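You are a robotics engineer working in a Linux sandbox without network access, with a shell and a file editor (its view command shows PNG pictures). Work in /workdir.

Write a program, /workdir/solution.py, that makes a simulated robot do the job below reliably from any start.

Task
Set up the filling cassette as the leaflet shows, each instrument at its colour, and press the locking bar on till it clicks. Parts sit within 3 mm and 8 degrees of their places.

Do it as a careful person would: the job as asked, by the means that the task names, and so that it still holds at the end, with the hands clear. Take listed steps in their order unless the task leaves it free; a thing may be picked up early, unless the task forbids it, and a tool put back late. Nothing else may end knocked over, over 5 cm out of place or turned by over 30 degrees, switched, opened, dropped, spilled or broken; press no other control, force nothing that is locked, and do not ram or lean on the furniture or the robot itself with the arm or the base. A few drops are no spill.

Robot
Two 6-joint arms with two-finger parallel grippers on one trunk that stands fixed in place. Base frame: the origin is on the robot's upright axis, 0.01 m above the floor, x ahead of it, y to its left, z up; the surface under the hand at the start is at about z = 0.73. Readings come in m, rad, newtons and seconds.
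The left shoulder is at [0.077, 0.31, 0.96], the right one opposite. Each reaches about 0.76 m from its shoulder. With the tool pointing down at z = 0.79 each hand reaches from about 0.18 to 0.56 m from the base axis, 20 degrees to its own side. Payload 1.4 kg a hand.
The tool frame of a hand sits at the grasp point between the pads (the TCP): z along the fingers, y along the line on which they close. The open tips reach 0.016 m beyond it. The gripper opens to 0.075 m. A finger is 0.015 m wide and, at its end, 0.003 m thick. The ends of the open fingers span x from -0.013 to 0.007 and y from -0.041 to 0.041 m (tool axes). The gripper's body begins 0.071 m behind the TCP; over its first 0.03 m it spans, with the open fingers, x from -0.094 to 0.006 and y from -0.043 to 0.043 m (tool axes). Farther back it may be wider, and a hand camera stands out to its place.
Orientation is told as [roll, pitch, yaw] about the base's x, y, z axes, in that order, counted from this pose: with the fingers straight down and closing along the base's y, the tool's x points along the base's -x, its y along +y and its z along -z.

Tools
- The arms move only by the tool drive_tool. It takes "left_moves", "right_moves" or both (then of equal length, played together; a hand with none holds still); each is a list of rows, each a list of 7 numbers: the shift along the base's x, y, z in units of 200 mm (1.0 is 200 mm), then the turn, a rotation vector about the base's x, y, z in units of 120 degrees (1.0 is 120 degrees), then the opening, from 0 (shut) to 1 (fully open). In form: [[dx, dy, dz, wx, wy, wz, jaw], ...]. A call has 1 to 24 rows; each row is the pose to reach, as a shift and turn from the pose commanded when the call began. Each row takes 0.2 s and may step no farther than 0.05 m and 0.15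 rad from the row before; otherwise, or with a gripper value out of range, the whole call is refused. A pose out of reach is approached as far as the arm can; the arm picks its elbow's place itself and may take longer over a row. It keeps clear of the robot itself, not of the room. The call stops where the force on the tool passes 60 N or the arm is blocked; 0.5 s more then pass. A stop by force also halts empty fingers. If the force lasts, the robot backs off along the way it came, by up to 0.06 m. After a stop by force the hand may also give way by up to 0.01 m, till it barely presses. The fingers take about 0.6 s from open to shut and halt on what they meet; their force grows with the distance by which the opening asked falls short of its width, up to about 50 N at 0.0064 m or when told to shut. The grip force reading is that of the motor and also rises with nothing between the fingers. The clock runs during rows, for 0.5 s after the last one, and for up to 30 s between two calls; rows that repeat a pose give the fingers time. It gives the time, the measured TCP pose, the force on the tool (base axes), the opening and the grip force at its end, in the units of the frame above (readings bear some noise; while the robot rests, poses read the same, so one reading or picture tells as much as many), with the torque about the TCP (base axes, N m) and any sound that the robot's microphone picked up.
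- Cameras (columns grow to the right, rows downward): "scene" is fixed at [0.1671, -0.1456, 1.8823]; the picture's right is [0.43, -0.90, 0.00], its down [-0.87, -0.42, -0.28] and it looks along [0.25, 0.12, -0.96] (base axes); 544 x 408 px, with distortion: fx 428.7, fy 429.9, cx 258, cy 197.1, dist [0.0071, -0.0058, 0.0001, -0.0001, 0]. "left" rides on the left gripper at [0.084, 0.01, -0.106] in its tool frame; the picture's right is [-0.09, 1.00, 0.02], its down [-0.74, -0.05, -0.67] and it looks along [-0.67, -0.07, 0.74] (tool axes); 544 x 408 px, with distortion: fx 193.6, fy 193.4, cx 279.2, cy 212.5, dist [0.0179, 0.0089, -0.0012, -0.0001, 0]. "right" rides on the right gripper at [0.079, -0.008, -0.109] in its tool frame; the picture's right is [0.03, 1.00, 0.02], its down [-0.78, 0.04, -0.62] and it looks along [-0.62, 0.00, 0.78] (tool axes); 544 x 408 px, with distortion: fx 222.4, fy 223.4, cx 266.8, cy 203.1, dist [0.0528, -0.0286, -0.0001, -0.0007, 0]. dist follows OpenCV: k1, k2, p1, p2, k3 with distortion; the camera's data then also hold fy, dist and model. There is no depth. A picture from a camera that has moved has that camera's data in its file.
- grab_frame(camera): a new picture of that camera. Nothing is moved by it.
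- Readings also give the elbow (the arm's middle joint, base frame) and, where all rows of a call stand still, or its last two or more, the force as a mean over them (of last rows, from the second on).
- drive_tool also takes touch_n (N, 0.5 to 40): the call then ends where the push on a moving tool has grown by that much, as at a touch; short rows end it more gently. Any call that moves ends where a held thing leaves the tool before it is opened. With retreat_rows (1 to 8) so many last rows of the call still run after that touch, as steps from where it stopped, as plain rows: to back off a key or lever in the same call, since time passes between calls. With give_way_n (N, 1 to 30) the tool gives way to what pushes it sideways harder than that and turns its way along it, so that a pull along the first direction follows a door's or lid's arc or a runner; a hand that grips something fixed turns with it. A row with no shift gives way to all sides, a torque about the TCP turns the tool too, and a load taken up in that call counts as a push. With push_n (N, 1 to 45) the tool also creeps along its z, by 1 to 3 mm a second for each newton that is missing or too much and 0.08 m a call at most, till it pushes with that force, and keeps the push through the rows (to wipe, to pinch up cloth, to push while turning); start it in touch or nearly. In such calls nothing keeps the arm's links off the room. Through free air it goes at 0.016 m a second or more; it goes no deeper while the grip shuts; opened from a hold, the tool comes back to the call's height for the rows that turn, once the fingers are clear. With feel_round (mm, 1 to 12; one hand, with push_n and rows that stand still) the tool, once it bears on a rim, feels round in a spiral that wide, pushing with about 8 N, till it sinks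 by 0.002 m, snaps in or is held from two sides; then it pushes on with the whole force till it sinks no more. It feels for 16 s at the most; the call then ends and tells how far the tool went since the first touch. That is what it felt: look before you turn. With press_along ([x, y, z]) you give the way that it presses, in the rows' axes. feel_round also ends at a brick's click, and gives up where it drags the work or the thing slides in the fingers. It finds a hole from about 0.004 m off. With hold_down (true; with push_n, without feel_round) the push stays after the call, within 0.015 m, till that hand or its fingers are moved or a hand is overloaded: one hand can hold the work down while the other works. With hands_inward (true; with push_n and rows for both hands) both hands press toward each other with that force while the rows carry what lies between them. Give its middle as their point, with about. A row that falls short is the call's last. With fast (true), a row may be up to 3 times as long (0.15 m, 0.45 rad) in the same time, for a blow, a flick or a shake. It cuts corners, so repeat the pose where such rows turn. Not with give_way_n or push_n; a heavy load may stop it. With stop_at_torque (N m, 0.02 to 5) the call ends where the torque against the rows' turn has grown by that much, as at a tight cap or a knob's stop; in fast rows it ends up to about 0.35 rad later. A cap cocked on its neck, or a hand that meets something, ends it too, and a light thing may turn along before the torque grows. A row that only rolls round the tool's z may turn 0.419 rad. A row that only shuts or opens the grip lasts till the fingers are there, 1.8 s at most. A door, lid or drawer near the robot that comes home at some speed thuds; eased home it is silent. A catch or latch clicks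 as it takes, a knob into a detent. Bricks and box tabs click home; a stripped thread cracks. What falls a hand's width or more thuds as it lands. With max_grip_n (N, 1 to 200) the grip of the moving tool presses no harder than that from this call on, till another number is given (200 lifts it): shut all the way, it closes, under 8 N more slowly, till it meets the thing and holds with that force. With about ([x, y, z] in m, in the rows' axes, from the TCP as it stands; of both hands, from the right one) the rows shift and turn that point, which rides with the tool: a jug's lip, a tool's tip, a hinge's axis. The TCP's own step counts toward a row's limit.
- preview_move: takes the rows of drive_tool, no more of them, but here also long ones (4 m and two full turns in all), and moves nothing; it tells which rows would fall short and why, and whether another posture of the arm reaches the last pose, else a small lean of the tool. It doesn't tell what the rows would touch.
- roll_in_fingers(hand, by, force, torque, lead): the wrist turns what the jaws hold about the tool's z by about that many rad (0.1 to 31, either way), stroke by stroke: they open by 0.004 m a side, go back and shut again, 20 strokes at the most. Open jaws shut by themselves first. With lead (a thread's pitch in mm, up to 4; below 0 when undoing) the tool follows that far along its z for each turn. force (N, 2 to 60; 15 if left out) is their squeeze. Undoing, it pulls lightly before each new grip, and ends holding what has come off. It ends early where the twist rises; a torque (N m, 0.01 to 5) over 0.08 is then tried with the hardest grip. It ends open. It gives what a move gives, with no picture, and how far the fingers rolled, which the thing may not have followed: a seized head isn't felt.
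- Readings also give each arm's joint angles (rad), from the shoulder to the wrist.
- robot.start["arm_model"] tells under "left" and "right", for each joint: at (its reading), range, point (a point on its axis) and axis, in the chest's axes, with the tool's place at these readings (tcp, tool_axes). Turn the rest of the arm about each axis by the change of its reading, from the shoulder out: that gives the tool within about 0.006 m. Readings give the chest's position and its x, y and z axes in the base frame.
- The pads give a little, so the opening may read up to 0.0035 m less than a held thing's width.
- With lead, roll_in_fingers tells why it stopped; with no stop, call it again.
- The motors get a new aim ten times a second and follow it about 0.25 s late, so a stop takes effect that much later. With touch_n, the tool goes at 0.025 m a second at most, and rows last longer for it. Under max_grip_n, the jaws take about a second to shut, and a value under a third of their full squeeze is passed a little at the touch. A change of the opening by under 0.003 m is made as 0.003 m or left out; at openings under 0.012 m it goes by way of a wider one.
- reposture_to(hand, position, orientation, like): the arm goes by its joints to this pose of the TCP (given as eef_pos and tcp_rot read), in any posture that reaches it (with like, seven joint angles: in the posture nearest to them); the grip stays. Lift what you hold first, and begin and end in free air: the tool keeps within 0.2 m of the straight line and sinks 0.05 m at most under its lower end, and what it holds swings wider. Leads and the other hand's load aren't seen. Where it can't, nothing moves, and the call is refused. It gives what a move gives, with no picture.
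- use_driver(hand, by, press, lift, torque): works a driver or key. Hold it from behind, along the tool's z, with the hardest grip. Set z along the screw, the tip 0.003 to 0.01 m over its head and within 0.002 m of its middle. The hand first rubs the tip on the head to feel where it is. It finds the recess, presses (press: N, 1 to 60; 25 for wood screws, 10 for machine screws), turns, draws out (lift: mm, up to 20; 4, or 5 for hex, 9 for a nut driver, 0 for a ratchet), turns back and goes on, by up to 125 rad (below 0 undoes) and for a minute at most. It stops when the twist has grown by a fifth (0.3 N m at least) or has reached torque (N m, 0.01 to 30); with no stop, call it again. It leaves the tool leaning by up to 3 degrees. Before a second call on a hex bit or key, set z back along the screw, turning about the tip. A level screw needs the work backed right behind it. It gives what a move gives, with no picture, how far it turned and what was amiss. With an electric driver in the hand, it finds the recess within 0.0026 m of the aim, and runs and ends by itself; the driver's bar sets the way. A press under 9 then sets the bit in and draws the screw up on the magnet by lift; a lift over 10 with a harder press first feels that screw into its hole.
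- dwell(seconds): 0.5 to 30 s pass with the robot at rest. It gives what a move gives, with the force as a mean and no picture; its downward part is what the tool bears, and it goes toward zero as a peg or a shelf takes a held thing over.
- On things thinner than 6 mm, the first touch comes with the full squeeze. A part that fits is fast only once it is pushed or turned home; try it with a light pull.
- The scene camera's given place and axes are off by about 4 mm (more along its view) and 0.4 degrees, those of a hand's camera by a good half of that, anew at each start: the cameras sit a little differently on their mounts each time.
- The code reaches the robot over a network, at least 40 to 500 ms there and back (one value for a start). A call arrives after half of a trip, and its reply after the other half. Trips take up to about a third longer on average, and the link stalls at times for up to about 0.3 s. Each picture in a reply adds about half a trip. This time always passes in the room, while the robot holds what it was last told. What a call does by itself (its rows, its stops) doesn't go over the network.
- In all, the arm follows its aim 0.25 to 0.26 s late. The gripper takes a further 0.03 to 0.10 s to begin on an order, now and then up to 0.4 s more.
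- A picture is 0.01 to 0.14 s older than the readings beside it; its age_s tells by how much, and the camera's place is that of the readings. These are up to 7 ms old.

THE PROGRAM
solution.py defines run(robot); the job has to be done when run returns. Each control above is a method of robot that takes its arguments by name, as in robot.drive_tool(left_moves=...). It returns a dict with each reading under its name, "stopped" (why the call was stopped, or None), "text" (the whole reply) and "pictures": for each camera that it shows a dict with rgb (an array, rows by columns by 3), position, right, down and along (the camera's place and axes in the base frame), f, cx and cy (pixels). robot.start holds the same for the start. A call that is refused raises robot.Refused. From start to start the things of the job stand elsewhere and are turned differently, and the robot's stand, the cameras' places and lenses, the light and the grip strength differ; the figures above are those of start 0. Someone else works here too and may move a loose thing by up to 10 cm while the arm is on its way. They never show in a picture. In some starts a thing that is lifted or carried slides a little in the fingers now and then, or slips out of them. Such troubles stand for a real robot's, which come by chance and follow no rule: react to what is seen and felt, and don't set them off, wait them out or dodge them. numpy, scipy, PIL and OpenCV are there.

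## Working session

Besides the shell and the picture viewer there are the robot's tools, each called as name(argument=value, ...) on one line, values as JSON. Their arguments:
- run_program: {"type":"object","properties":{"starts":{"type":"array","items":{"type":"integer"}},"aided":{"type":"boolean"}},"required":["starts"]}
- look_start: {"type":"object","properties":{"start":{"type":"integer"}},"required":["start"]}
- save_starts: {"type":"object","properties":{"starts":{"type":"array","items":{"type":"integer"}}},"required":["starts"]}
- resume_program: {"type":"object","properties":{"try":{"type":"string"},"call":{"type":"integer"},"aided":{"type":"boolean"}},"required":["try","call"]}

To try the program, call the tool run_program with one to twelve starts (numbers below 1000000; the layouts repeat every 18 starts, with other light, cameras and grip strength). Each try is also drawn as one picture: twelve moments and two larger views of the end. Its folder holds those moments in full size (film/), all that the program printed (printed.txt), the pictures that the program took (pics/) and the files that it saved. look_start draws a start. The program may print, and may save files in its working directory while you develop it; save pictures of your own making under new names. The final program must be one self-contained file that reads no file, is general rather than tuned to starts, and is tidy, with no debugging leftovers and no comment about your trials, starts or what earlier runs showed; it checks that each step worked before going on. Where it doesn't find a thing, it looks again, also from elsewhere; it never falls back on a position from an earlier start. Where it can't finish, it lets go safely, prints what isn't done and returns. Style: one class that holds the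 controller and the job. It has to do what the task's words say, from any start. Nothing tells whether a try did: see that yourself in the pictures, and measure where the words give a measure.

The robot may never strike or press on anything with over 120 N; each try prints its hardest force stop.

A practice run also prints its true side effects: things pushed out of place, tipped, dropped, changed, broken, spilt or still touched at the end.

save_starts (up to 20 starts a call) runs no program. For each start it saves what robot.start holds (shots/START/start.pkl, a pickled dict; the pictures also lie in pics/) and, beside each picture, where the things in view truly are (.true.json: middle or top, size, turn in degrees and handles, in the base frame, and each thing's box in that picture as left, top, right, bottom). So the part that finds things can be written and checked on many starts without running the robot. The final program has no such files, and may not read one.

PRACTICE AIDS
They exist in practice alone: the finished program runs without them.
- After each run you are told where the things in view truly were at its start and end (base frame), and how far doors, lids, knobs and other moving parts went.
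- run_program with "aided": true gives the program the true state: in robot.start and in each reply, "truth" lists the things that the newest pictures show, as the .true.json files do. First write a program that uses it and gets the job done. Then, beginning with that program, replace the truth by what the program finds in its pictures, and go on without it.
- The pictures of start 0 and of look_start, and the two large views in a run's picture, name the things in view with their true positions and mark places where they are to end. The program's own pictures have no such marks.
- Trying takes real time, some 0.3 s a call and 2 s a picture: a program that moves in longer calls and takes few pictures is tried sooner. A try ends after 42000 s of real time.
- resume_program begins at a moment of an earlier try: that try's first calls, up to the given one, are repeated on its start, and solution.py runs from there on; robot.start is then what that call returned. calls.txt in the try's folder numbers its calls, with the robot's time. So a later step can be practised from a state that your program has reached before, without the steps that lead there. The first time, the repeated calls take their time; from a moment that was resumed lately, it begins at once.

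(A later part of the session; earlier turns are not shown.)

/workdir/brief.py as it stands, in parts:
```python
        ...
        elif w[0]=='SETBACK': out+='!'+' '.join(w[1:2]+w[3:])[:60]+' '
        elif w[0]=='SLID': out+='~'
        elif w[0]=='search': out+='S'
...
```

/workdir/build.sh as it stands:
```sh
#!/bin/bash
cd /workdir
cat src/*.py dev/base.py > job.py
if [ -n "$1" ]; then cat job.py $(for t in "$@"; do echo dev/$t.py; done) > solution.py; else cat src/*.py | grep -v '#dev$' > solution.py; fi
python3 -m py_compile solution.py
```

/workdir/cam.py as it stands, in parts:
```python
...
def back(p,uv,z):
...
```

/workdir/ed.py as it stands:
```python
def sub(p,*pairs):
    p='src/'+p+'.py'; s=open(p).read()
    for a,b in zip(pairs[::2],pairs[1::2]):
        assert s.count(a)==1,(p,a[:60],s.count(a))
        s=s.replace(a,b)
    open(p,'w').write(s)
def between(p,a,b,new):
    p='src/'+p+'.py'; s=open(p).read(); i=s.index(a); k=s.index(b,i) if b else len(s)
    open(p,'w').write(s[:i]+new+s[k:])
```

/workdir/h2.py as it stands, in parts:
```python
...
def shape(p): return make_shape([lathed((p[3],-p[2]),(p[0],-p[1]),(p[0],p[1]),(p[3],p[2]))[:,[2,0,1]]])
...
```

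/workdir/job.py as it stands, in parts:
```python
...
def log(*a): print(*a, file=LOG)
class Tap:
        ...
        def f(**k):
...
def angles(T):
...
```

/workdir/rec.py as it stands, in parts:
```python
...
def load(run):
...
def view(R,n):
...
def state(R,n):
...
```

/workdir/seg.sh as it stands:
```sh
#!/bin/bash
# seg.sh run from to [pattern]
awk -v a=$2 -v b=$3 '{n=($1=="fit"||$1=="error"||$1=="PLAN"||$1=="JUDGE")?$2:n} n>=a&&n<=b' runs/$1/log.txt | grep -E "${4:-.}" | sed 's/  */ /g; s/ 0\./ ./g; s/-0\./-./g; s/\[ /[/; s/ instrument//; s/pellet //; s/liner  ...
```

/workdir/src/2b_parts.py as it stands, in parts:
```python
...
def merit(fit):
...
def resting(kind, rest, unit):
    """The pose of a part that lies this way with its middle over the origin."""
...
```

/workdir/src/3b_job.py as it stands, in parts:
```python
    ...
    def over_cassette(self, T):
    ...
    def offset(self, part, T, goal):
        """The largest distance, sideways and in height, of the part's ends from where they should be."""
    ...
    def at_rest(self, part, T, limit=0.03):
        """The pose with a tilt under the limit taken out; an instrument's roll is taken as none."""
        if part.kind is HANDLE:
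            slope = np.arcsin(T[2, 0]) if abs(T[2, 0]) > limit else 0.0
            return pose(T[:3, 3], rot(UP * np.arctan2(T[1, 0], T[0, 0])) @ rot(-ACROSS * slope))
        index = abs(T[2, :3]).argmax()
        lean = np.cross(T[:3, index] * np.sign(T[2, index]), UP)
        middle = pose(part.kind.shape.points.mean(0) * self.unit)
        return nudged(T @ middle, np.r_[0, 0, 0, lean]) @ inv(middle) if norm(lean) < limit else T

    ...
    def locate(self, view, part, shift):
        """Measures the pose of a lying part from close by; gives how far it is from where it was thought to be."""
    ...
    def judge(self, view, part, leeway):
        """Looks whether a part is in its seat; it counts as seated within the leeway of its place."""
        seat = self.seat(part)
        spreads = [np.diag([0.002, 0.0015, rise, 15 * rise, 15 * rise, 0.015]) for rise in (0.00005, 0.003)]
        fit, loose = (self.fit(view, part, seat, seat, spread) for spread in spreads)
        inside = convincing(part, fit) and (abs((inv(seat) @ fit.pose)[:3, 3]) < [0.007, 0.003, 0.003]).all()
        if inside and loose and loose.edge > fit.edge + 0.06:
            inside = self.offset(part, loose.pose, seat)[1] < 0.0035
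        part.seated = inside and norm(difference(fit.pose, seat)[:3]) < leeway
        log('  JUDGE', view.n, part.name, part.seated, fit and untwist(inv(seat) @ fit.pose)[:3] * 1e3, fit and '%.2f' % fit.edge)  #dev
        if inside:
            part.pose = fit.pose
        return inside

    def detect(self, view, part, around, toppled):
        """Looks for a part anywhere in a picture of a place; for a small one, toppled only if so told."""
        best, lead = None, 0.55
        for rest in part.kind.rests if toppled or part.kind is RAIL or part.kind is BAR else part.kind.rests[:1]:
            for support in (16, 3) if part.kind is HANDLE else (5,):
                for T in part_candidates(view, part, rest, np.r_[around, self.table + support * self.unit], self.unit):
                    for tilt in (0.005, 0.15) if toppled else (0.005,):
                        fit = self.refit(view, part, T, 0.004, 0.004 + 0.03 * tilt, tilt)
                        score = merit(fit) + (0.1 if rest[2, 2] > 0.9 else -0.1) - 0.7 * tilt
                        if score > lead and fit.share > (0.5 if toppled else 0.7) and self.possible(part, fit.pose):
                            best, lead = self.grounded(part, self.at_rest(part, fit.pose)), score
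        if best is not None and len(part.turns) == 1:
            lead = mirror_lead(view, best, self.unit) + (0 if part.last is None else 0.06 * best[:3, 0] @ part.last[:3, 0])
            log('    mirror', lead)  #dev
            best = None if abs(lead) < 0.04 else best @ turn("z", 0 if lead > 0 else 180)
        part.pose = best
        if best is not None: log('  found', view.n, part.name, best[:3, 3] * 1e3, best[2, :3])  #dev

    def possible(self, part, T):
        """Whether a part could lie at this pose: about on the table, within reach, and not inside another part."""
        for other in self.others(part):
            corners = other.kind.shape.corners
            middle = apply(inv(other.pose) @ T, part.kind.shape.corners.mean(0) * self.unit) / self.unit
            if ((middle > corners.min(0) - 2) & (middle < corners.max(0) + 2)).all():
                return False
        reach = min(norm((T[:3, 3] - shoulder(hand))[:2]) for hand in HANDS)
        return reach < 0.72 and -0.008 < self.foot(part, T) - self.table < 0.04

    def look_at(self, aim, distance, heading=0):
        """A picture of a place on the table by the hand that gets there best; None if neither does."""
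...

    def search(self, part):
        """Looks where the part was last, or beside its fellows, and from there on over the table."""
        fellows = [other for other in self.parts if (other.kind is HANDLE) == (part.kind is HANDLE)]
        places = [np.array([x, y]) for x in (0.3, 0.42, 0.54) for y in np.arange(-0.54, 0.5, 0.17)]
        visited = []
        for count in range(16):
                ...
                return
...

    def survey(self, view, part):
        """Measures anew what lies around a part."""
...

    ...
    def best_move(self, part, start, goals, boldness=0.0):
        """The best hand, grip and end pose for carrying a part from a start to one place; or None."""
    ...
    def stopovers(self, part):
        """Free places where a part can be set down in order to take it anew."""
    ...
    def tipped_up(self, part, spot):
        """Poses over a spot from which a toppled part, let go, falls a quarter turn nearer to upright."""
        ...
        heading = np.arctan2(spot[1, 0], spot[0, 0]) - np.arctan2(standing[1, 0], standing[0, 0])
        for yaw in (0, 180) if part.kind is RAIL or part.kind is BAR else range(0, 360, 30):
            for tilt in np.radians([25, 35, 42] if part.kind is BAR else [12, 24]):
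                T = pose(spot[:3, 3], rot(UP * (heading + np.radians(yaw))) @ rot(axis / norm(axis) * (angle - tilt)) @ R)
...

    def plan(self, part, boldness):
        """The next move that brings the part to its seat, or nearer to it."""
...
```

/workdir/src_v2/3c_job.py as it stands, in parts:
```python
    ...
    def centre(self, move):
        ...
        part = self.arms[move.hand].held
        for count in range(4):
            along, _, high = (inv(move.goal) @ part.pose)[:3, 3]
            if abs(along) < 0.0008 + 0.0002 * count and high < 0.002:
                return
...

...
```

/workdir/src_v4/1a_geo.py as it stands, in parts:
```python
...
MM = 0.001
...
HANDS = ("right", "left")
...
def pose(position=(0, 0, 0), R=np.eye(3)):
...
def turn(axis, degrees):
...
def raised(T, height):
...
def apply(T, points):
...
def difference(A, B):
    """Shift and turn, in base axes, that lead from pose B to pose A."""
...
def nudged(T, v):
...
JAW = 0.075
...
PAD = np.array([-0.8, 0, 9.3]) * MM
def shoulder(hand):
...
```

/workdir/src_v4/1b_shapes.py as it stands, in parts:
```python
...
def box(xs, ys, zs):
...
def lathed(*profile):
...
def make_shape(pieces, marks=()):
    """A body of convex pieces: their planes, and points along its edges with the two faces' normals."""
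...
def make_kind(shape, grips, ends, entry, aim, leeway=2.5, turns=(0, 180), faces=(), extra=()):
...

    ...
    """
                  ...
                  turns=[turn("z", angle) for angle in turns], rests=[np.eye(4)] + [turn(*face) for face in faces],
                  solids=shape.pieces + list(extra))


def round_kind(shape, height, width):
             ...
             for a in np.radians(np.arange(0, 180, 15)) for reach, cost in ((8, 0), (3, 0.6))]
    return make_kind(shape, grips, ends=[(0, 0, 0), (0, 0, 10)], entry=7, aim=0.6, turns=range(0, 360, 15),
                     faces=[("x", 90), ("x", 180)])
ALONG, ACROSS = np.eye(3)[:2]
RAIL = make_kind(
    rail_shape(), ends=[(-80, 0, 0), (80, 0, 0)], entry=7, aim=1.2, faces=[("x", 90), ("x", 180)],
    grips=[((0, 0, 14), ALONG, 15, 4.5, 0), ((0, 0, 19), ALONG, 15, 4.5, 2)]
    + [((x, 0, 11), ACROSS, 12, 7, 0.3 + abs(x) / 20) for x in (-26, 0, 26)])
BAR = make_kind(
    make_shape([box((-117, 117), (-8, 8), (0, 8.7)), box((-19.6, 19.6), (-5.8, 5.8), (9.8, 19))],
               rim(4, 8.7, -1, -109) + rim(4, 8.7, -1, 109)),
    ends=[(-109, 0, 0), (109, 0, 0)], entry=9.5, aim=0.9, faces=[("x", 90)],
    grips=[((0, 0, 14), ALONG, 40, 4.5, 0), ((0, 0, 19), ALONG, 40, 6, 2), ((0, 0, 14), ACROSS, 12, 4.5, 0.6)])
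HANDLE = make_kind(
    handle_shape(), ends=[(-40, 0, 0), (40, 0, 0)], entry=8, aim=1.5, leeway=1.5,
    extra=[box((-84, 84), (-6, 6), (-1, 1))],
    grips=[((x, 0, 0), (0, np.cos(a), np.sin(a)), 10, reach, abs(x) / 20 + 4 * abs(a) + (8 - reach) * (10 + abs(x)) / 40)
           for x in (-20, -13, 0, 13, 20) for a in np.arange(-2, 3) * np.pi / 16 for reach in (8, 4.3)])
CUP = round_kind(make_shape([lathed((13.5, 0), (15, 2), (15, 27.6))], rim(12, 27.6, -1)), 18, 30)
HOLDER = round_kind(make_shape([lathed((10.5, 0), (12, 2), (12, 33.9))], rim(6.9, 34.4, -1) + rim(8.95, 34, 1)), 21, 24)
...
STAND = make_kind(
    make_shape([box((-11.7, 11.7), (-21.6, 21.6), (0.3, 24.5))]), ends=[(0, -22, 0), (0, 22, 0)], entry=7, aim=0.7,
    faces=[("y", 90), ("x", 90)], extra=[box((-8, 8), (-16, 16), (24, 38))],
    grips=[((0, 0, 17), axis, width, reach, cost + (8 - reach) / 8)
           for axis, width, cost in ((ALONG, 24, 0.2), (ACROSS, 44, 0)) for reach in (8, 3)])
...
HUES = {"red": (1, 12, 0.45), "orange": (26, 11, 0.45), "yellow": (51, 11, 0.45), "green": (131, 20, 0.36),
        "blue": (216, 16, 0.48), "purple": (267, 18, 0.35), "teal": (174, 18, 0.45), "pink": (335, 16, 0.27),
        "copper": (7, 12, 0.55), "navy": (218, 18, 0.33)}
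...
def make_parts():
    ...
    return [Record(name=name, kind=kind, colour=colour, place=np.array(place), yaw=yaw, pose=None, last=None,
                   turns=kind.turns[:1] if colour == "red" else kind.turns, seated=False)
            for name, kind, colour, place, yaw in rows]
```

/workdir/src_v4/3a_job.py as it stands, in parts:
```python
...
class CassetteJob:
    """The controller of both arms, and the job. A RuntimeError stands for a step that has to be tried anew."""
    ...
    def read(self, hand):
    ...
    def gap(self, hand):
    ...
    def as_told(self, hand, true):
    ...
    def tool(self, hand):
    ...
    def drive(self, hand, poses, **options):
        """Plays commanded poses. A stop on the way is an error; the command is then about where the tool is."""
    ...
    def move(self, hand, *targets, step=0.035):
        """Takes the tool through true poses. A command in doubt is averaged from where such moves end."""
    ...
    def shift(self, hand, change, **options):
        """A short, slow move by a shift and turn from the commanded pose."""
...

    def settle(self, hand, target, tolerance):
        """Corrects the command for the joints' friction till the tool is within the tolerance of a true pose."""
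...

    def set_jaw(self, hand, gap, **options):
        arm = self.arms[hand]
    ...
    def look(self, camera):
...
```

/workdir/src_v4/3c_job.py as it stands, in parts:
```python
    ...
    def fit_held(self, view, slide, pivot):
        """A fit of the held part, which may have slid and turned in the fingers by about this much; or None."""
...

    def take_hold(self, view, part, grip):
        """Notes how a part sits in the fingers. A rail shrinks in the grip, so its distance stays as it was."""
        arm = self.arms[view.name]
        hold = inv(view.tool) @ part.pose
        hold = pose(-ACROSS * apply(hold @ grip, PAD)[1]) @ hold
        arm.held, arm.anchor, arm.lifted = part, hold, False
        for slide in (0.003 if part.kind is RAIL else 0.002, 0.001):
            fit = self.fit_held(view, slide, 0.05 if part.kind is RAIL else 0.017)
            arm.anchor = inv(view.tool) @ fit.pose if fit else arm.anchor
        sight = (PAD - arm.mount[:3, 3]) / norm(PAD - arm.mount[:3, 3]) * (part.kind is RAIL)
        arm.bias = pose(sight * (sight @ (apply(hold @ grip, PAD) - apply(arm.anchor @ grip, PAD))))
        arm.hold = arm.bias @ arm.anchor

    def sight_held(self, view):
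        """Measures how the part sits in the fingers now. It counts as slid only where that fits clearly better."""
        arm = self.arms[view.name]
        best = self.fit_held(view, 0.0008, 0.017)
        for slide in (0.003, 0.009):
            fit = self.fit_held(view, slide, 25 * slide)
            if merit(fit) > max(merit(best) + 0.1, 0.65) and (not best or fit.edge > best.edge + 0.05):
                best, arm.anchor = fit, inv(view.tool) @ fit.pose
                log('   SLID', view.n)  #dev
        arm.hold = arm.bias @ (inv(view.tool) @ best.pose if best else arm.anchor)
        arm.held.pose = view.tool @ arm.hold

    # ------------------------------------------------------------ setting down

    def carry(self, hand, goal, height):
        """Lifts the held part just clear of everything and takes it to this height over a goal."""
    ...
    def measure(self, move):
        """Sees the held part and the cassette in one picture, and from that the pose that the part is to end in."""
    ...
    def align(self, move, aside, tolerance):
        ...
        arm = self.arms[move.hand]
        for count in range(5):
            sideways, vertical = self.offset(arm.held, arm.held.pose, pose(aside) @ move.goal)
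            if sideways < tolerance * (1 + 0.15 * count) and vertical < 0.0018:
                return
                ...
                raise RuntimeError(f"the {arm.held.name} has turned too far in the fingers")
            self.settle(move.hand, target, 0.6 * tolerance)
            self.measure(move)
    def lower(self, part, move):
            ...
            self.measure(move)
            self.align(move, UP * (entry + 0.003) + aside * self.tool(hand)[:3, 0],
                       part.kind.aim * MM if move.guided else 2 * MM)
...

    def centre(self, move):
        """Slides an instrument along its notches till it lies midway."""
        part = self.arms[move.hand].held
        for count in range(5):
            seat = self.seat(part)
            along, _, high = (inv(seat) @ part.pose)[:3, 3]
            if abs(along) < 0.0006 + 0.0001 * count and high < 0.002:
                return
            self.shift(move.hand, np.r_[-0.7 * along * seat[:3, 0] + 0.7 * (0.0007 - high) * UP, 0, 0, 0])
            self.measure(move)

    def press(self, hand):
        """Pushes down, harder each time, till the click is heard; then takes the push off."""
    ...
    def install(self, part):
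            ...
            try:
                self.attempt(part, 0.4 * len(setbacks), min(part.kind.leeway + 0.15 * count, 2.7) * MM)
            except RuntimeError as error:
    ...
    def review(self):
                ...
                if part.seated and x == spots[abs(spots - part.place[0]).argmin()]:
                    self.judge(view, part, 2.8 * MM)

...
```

View /workdir/v/a.png

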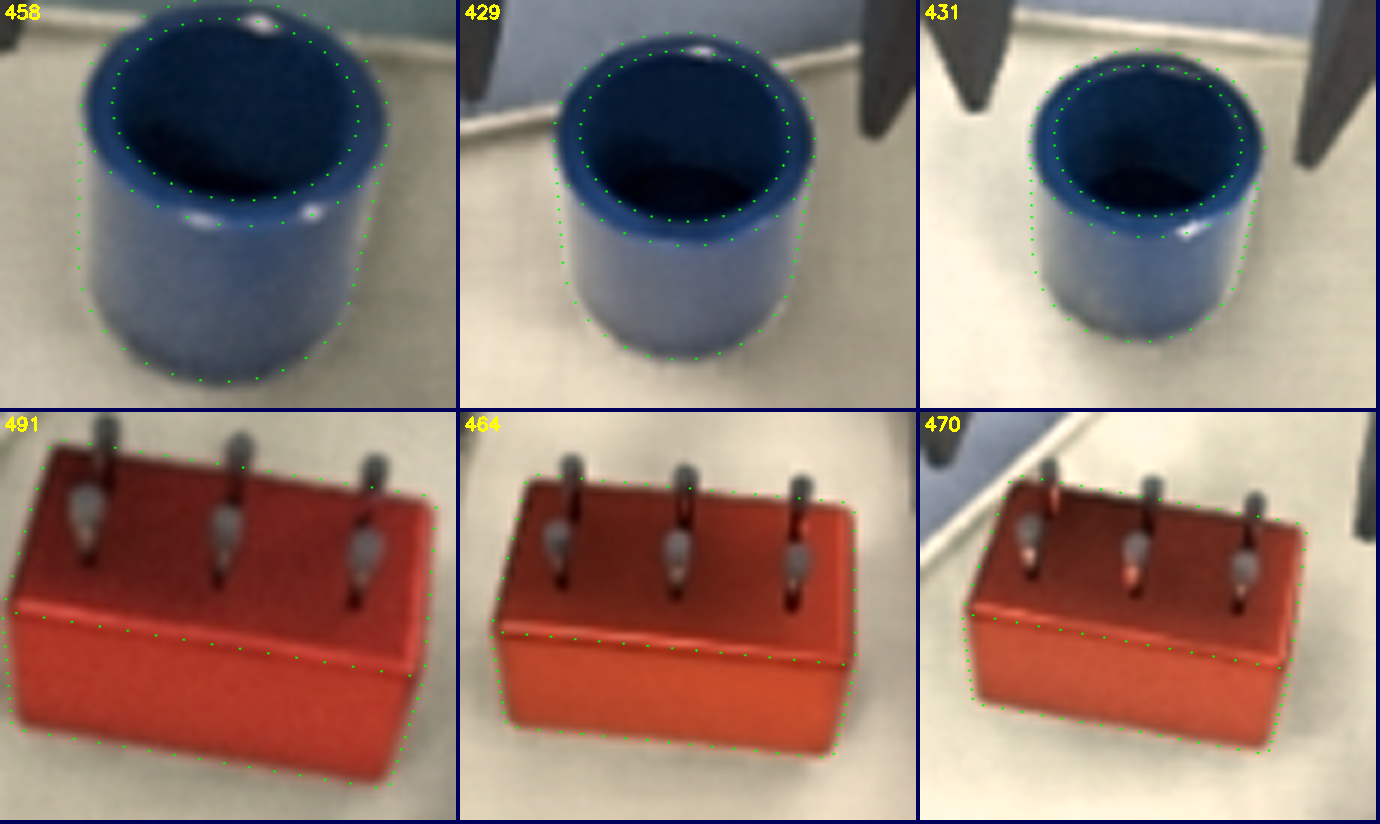

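```bash
cd /workdir && python3 - <<'E'
from ed import *
sub('1b_shapes','lathed((13.5, 0), (15, 2), (15, 27.6))','lathed((13.2, 0), (14.3, 2), (14.9, 27.6))',
 'make_shape([box((-11.7, 11.7), (-21.6, 21.6), (0.3, 24.5))]), ends=[(0, -22, 0), (0, 22, 0)], entry=7, aim=0.7,\n    faces',
 'make_shape([np.vstack([box((-11.4, 11.4), (-21.2, 21.2), (0.4,)), box((-11.7, 11.7), (-21.5, 21.5), (24.5,))])]),\n    ends=[(0, -22, 0), (0, 22, 0)], entry=7, aim=1.0, faces',
 '[("y", 90), ("x", 90)], extra=[box((-8, 8)','[("y", 90), ("x", 90)],\n    extra=[box((-8, 8)','entry=7, aim=0.6,','entry=7, aim=1.0,')
between('3a_job','    def settle(','    def set_jaw','''    def steer(self, hand, target, share):
        """A short move to a true pose. The command leads by this share of what friction now holds the arm back."""
        command, limit = self.arms[hand].command, np.array([0.005] * 3 + [0.03] * 3)
        lead = np.clip(share * difference(command, self.read(hand)), -limit, limit)
        self.shift(hand, difference(nudged(self.as_told(hand, target), lead), command))

    def settle(self, hand, target, tolerance):
        """Steers till the tool is within about the tolerance of a true pose."""
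        for count in range(5):
            error = norm(difference(target, self.tool(hand)) * [1, 1, 0.5, 0.04, 0.04, 0.08])
            if error < tolerance * (1 + 0.2 * count):
                return
            self.steer(hand, target, 0.55 if error > 0.004 else 0.75)

    def sink(self, hand, target):
        self.steer(hand, raised(target, -MM), 0.45)

''')
sub('3c_job','''        for count in range(5):
            sideways, vertical = self.offset(arm.held, arm.held.pose, pose(aside) @ move.goal)
            if sideways < tolerance * (1 + 0.15 * count) and vertical < 0.0018:''','''        for count in range(4):
            sideways, vertical = self.offset(arm.held, arm.held.pose, pose(aside) @ move.goal)
            if sideways < tolerance * (1 + 0.2 * count) and vertical < 0.0028:''','self.settle(move.hand, target, 0.6 * tolerance)','self.settle(move.hand, target, 0.75 * tolerance)','UP * (entry + 0.003) + aside','UP * (entry + 0.004) + aside',
'''        arm.hold = arm.bias @ arm.anchor

''','''        arm.hold = arm.bias @ arm.anchor

''')
between('3c_job','    def take_hold','    def sight_held','''    def take_hold(self, view, part, grip):
        """Notes how a part sits in the fingers. A rail shrinks in the grip, so its distance stays as it was."""
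        arm = self.arms[view.name]
        hold = inv(view.tool) @ part.pose
        hold = pose(-ACROSS * apply(hold @ grip, PAD)[1]) @ hold
        arm.held, arm.anchor, arm.lifted = part, hold, False
        for slide in (0.003 if part.kind is RAIL else 0.002, 0.001):
            fit = self.fit_held(view, slide, 0.05 if part.kind is RAIL else 0.017)
            arm.anchor = inv(view.tool) @ fit.pose if fit else arm.anchor
        sight = (PAD - arm.mount[:3, 3]) / norm(PAD - arm.mount[:3, 3])
        farther = sight @ (apply(hold @ grip, PAD) - apply(arm.anchor @ grip, PAD))
        arm.bias = pose(sight * (farther if part.kind is RAIL else MM if part.kind is HANDLE else 0))
        arm.hold = arm.bias @ arm.anchor

''')
between('3c_job','    def centre(','    def press','''    def centre(self, move):
        """Moves an instrument along its notches, just off their bottom, till it lies midway."""
        arm = self.arms[move.hand]
        for count in range(4):
            seat = self.seat(arm.held)
            along, across, high = (inv(seat) @ arm.held.pose)[:3, 3]
            if abs(along) < 0.0007 + 0.0001 * count and high < 0.003:
                return
            self.steer(move.hand, pose(seat[:3, :3] @ [-along, -across / 2, 0.0015 - high]) @ self.tool(move.hand), 0.8)
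            self.measure(move)

''')
sub('3b_job','part.seated = inside and norm(difference(fit.pose, seat)[:3]) < leeway','part.seated = inside and norm((inv(seat) @ fit.pose)[:2, 3] * [1, part.kind is not HANDLE]) < leeway')
sub('3c_job','min(part.kind.leeway + 0.15 * count, 2.7) * MM','min(part.kind.leeway + 0.1 * count, 2.7) * MM','self.judge(view, part, 2.8 * MM)','self.judge(view, part, 2.6 * MM)')
E
./build.sh full; cat > e28.py <<'E'
from slip import *
import re
for s in (10,13,14,15,16,18,23):
  R=load('013_start%d'%s); L=open(R.dir+'/log.txt').read(); out=str(s)
  for name,i in (('pellet',10),('liner',11),('bur',12)):
    n0=int(re.search(r'PLAN (\d+) '+name,L)[1]); ns=sorted(m for m in R.shots if m>n0); j,v=state(R,ns[0]); p=j.parts[i]; f=lambda T:(T[2,3]-R.table)*1e3
    j.locate(v,p,.004); out+=' | %s %.1f'%(name[0],f(p.pose)); j.locate(view(R,ns[1]),p,.0015); out+=' %.1f'%f(p.pose)
    w=view(R,ns[2]); j.take_hold(w,p,inv(R.shots[ns[3]].held[1])); out+=' %.1f'%f(w.tool@j.arms[w.name].hold)
  print(out)
for r,n in (('11',68),('15',73)):
    R=load('013_start'+r); j,v=state(R,n); print(j.locate(v,j.parts[1],.004), j.parts[1].pose[:3,3]*1e3)
E
python3 e28.py
```

```text
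10 | p 6.8 7.2 7.4 | l 4.9 5.4 7.0 | b 7.3 7.5 7.9
13 | p 6.5 7.5 8.1 | l 5.4 5.6 7.9 | b 6.8 7.2 6.5
14 | p 4.0 4.3 8.3 | l 2.0 2.5 7.7 | b 4.2 4.3 4.0
15 | p 4.9 5.9 7.4 | l 5.4 6.1 7.9 | b 7.4 7.0 6.3
16 | p 4.2 4.2 6.6 | l 3.5 3.6 5.4 | b 5.6 5.7 5.2
18 | p 4.4 4.5 4.8 | l 3.2 3.6 6.2 | b 5.1 5.5 7.6
23 | p 2.9 3.5 6.2 | l 2.9 2.6 6.5 | b 4.9 5.1 4.2
0.07425008385685933 [ 404.  -477.4  741.9]
0.07623573901021927 [ 372.3 -416.9  747.5]
```

```bash
cd /workdir && ./seg.sh 013_start10 350 368 "fit|SLID|error" | sed 's/black //' | paste - - | cut -c1-200; K=2 W=110 H=120 python3 show.py 013_start10:357,360,367:9
```

```text
 fit 351 [1.7 -.5 -2.2 -.1 1.3 -1.4] sh 1.00 e .62 t .30 f .67 	 fit 353 [1.4 .1 .3 .1 -1.9 2.8] sh 1.00 e .64 t .18 f .63 
 fit 357 [.9 -.2 1.4 .2 -4.9 1.8] sh .53 e .50 t -.03 f .40 NO	 fit 357 [.8 -. 1.4 .2 -3.3 3.7] sh .54 e .52 t -.04 f .40 NO
 fit 360 [-.4 -.7 .8 9. -4.4 1.5] sh .54 e .54 t .18 f .37 	 fit 360 [-1.2 -2. .7 -11.6 5.8 -1.6] sh .56 e .53 t .15 f .37 
 fit 360 [-1. -1.7 -.4 17. -8. -.2] sh .53 e .61 t .23 f .38 	 SLID 360
 error 360 [1.4 .5 25.7 2.7 29.9 6.8]	 fit 364 [-.1 -. .7 -16.5 8.1 -1.4] sh .54 e .46 t .08 f .32 
 fit 364 [-.6 -1. .8 -34.1 16.7 -1.5] sh .56 e .45 t .06 f .32 NO	 fit 364 [.3 -.1 -11. 175. -85.7 1.6] sh .50 e .54 t .22 f .40 
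 SLID 364	 error 364 [1.7 .6 -1.1 6.5 189.4 -2.6]
 fit 368 [. . -.1 1.4 .5 4. ] sh .51 e .55 t .24 f .44 	 fit 368 [-.1 .2 -1.4 23.6 -11. 1.1] sh .53 e .53 t .22 f .44 
 fit 368 [-.3 -.3 -1.6 22.9 -10.6 1.1] sh .52 e .53 t .23 f .44 	 error 368 [1.2 . 10.3 1.7 -6.1 4.6]
```

View /workdir/v/a.png

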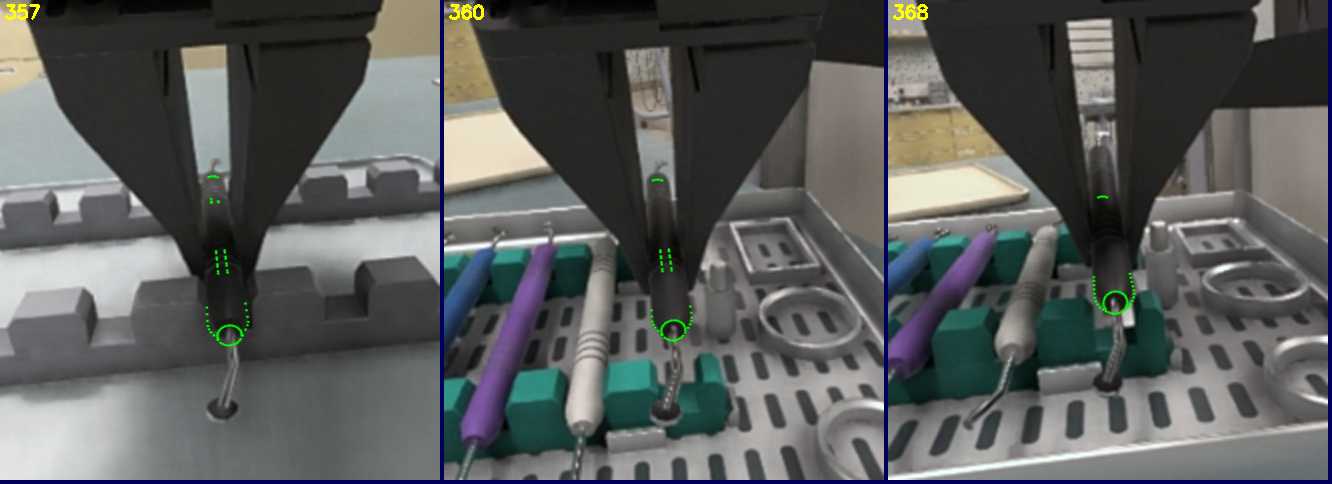

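```bash
cd /workdir && python3 - <<'E'
from ed import *
between('3c_job','    def sight_held','    # ------------------------------------------------------------ setting down','''    def sight_held(self, view):
        """Measures how the part sits in the fingers now. The farther it seems to have slid, the better that must fit."""
        arm = self.arms[view.name]
        best = self.fit_held(view, 0.0008, 0.017)
        for slide in (0.003, 0.009):
            fit = self.fit_held(view, slide, 25 * slide)
            if fit and (not best or fit.edge > best.edge + 0.05):
                distance = max(self.offset(arm.held, fit.pose, view.tool @ arm.anchor))
                if merit(fit) - 15 * min(distance, 0.015) > max(merit(best) + 0.07, 0.6):
                    best, arm.anchor = fit, inv(view.tool) @ fit.pose
                    log('   SLID', view.n)  #dev
        arm.hold = arm.bias @ (inv(view.tool) @ best.pose if best else arm.anchor)
        arm.held.pose = view.tool @ arm.hold

''')
between('3b_job','    def search(','    def survey(','''    def confirm(self, view, part):
        """Looks at a find from another side; one that does not show there is taken back."""
        heading = np.degrees(np.arctan2(-view.tool[0, 1], view.tool[1, 1]))
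        view = self.look_at(part.pose[:3, 3], 0.19, heading - np.copysign(55, heading))
        part.mirages.append(part.pose)
        with suppress(RuntimeError):
            if view:
                self.locate(view, part, 0.003)

    def search(self, part):
        """Looks where the part was last, or beside its fellows, and from there on over the table."""
        fellows = [other for other in self.parts if (other.kind is HANDLE) == (part.kind is HANDLE)]
        places = [np.array([x, y]) for x in (0.3, 0.42, 0.54) for y in np.arange(-0.54, 0.5, 0.17)]
        lost, visited, part.mirages = part.last is not None, [], []
        for count in range(16):
            near = [other.pose[:2, 3] for other in fellows if other.pose is not None and not other.seated]
            likely = self.cassette[:2, 3] + ([0, 0.3] if part.kind is HANDLE else [0.02, -0.32])
            likely = part.last[:2, 3] if lost else np.mean(near, 0) if near else likely
            fresh = [p for p in [likely + [x, 0] for x in (0, 0.07, -0.075)] + places
                     if all(norm((p - seen) * [1, 0.6]) > 0.05 for seen in visited)]
            visited.append(min(fresh or places, key=lambda p: norm(p - likely)))
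            distance = 0.27 if part.kind is HANDLE and (count or not lost) else 0.22
            view = self.look_at(np.r_[visited[-1], self.table + 0.02], distance, self.chance.normal(0, 30) * (count > 1))
            log(' search', part.name, visited[-1] * 1e3)  #dev
            for other in fellows if view else ():
                if other.pose is None:
                    self.detect(view, other, visited[-1], other is part and (lost or count > 6))
            if part.pose is not None and lost and part.colour not in HUES:
                self.confirm(view, part)
            if part.pose is not None:
                return
        raise RuntimeError(f"the {part.name} was not found")

''')
sub('3b_job','''        reach = min(norm((T[:3, 3] - shoulder(hand))[:2]) for hand in HANDS)
''','''        if any(self.offset(part, T, mirage)[0] < 0.02 for mirage in part.mirages):
            return False
        reach = min(norm((T[:3, 3] - shoulder(hand))[:2]) for hand in HANDS)
''','''        if part.kind is HANDLE:
            spots += [self.seat(other)''','''        if size < 50:
            spots += [T @ pose(ALONG * x) for kind, T in self.vacated if kind is RAIL for x in (-0.06, 0.06)]
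        if part.kind is HANDLE:
            spots += [self.seat(other)''')
sub('1b_shapes',', seated=False)',', seated=False, mirages=[])')
between('3b_job','    def plan(',None,'''    def turned_over(self, part, spot):
        """Poses on a spot in which a part lies as it does now, but along the spot or turned crosswise."""
        angle = np.degrees(np.arctan2(spot[1, 0], spot[0, 0]) - np.arctan2(part.pose[1, 0], part.pose[0, 0]))
        lying = resting(part.kind, pose(R=self.at_rest(part, part.pose, 0.5)[:3, :3]), self.unit)
        return np.array([pose(spot[:3, 3]) @ turn("z", yaw + (angle if part.kind.long else 90)) @ lying for yaw in (0, 180)])

    def plan(self, part, boldness):
        """The next move that brings the part to its seat, or nearer to it."""
        seats = self.seat(part) @ np.array(part.turns)
        toppled = part.kind is not HANDLE and part.pose[2, 2] < 0.7
        best = final = self.best_move(part, part.pose, seats, boldness)
        spots = self.stopovers(part) if best is None or best.cost > 4.5 else []
        for spot in spots:
            goals = self.tipped_up(part, spot) if toppled else spot @ np.array(part.kind.turns)
            first = self.best_move(part, part.pose, goals, boldness)
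            second = first and self.best_move(part, spot if toppled else first.goal, seats)
            if second and (best is None or first.cost + second.cost + 2 < best.cost):
                best = first
                best.cost += second.cost + 2
        for spot in spots if toppled else ():
            best = best or self.best_move(part, part.pose, self.turned_over(part, spot), boldness)
        if best is None:
            raise RuntimeError(f"no grip brings the {part.name} to its place")
        best.final, best.guided = best is final, self.over_cassette(best.goal)
        best.relative = inv(self.cassette) @ best.goal
        return best
''')
sub('3b_job','toppled or part.kind is RAIL or part.kind is BAR else','toppled or part.kind.long else','(0, 180) if part.kind is RAIL or part.kind is BAR else','(0, 180) if part.kind.long else','        if size < 50:\n','        if not part.kind.long:\n')
sub('1b_shapes','solids=shape.pieces + list(extra))','solids=shape.pieces + list(extra), long=shape.corners.max() > 50)')
E
cat > dev/drop.py <<'E'
# development only: lets each part fall once during its first carry, and goes on after a failure
_carry, _install = CassetteJob.carry, CassetteJob.install
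def carry(self, hand, goal, height):
    arm = self.arms[hand]; part = arm.held; i = next(i for i, p in enumerate(self.parts) if p is part)
    rng = np.random.default_rng(int(self.unit * 1e9) + i + SEED)
    if getattr(part, 'dropped', 0) or rng.random() > (0.3 if part.kind is HANDLE and i < 8 else 0.6 if i < 10 else 1): part.dropped = 1; return _carry(self, hand, goal, height)
    part.dropped = 1; drive = self.drive
    def cut(hand, poses, **o):
        if len(poses) < 8: return drive(hand, poses, **o)
        k = rng.integers(2, len(poses) - 1); drive(hand, poses[:k]); arm.jaw = (self.gap(hand) + .004) / JAW; drive(hand, poses[k:k + 2]); log('DROP', self.robot.n, part.name)
        raise RuntimeError('dropped for a test')
    self.drive = cut
    try: _carry(self, hand, goal, height)
    finally: del self.drive
def install(self, part):
    if getattr(part, 'given_up', 0): return
    try: _install(self, part)
    except RuntimeError as e: part.given_up = 1; log('GIVEUP', self.robot.n, part.name, e); self.look('scene')
CassetteJob.carry, CassetteJob.install = carry, install
SEED = 0
E
sed -i "s/        elif w\[0\]=='SLID'/        elif w[0]=='GIVEUP': out+=' GIVEUP '\n        elif w[0]=='SLID'/" brief.py; ./build.sh full drop; ./seg.sh 013_start10 0 66 "found.*rail|SETB"
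```

```text
 found 36 rail [459.4 -402.8 745.4] [-. -. 1.]
 found 36 rail [420.8 -383.2 756.3] [-. . -1.]
SETBACK 63 no grip brings the rail to its place
 found 65 rail [419.4 -386.3 745.7] [-. -. 1.]
```

```bash
cd /workdir && python3 - <<'E'
from ed import *
sub('3b_job','''            for tilt in np.radians([25, 35, 42] if part.kind is BAR else [12, 24]):''','''            for tilt in np.radians([25, 35, 42] if part.kind is BAR else [12, 24] if R[2, 2] > -0.7 else [24, 42]):''')
E
./build.sh full drop && python3 - <<'E'
from rec import *
R=load('013_start17'); j,v=state(R,400); j.vacated=[(RAIL,T) for T in R.vacated[:2]]; p=j.parts[10]; T=p.pose
for yaw in range(0,360,45):
    p.pose=nudged(T,np.r_[.08,-.15,0,0,0,np.radians(yaw)]); t=time.time()
    try: m=j.plan(p,0); print(yaw,angles(p.pose@m.grip),angles(m.goal@m.grip),'%.1f'%m.cost,m.goal[2,2].round(2),'%.0fs'%(time.time()-t))
    except RuntimeError as e: print(yaw,e)
E
```

```text
0 yaw 8 pitch 30 roll -0 yaw 74 pitch -36 roll -0 4.1 0.91 1s
45 yaw 53 pitch 35 roll -0 yaw 74 pitch -31 roll -0 6.3 0.91 1s
90 yaw -82 pitch 10 roll 15 yaw 8 pitch 10 roll 15 0.8 0.0 0s
135 yaw -37 pitch 30 roll -15 yaw 53 pitch 30 roll -15 2.5 0.0 0s
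180 yaw 8 pitch 30 roll 15 yaw -82 pitch 30 roll 15 2.2 0.0 0s
225 yaw -127 pitch -5 roll 15 yaw -37 pitch -5 roll 15 2.3 0.0 0s
270 yaw -82 pitch 30 roll -0 yaw 74 pitch -36 roll -0 4.3 0.91 1s
315 yaw -37 pitch 35 roll -15 yaw 80 pitch -32 roll -6 5.3 0.91 1s
```

```bash
cd /workdir && python3 - <<'E'
from ed import *
between('3b_job','    def turned_over(','    def plan(','''    def laid_ready(self, part, spot):
        """Poses on a spot in which a toppled part lies as now: a long one along it, another with its top to the robot."""
        lying = resting(part.kind, pose(R=self.at_rest(part, part.pose, 0.5)[:3, :3]), self.unit)
        axis, wanted = (lying[:, 0], spot[:, 0]) if part.kind.long else (lying[:, 2], -ALONG)
        angle = np.degrees(np.arctan2(wanted[1], wanted[0]) - np.arctan2(axis[1], axis[0]))
        yaws = (0, 180) if part.kind.long else range(-80, 81, 20)
        return np.array([pose(spot[:3, 3]) @ turn("z", angle + yaw) @ lying for yaw in yaws])

''')
sub('3b_job','self.turned_over(','self.laid_ready(')
E
./build.sh full drop && python3 - <<'E'
from rec import *
R=load('013_start17'); j,v=state(R,400); j.vacated=[(RAIL,T) for T in R.vacated[:2]]; p=j.parts[10]; T=p.pose
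for yaw in range(90,226,45):
    p.pose=nudged(T,np.r_[.08,-.15,0,0,0,np.radians(yaw)]); t=time.time()
    try:
        for k in range(2): m=j.plan(p,0); print(yaw,angles(p.pose@m.grip),angles(m.goal@m.grip),'%.1f'%m.cost,m.goal[2,2].round(2),end=' | '); p.pose=m.goal
    except RuntimeError as e: print(yaw,e)
    print()
E
```

```text
90 yaw -82 pitch 5 roll 15 yaw -100 pitch 5 roll 15 0.9 0.0 | 90 yaw -100 pitch -30 roll 15 yaw -10 pitch 37 roll 6 5.5 0.91 | 
135 yaw -37 pitch 20 roll 15 yaw -100 pitch 20 roll 15 1.2 0.0 | 135 yaw -100 pitch -30 roll 15 yaw -10 pitch 37 roll 6 5.5 0.91 | 
180 yaw 8 pitch 30 roll 15 yaw -100 pitch 30 roll 15 2.2 0.0 | 180 yaw -100 pitch -30 roll 15 yaw -10 pitch 37 roll 6 5.5 0.91 | 
225 yaw -127 pitch -10 roll 15 yaw -80 pitch -10 roll 15 2.2 0.0 | 225 yaw -80 pitch 35 roll 15 yaw -90 pitch -32 roll 6 5.4 0.91 | 
```

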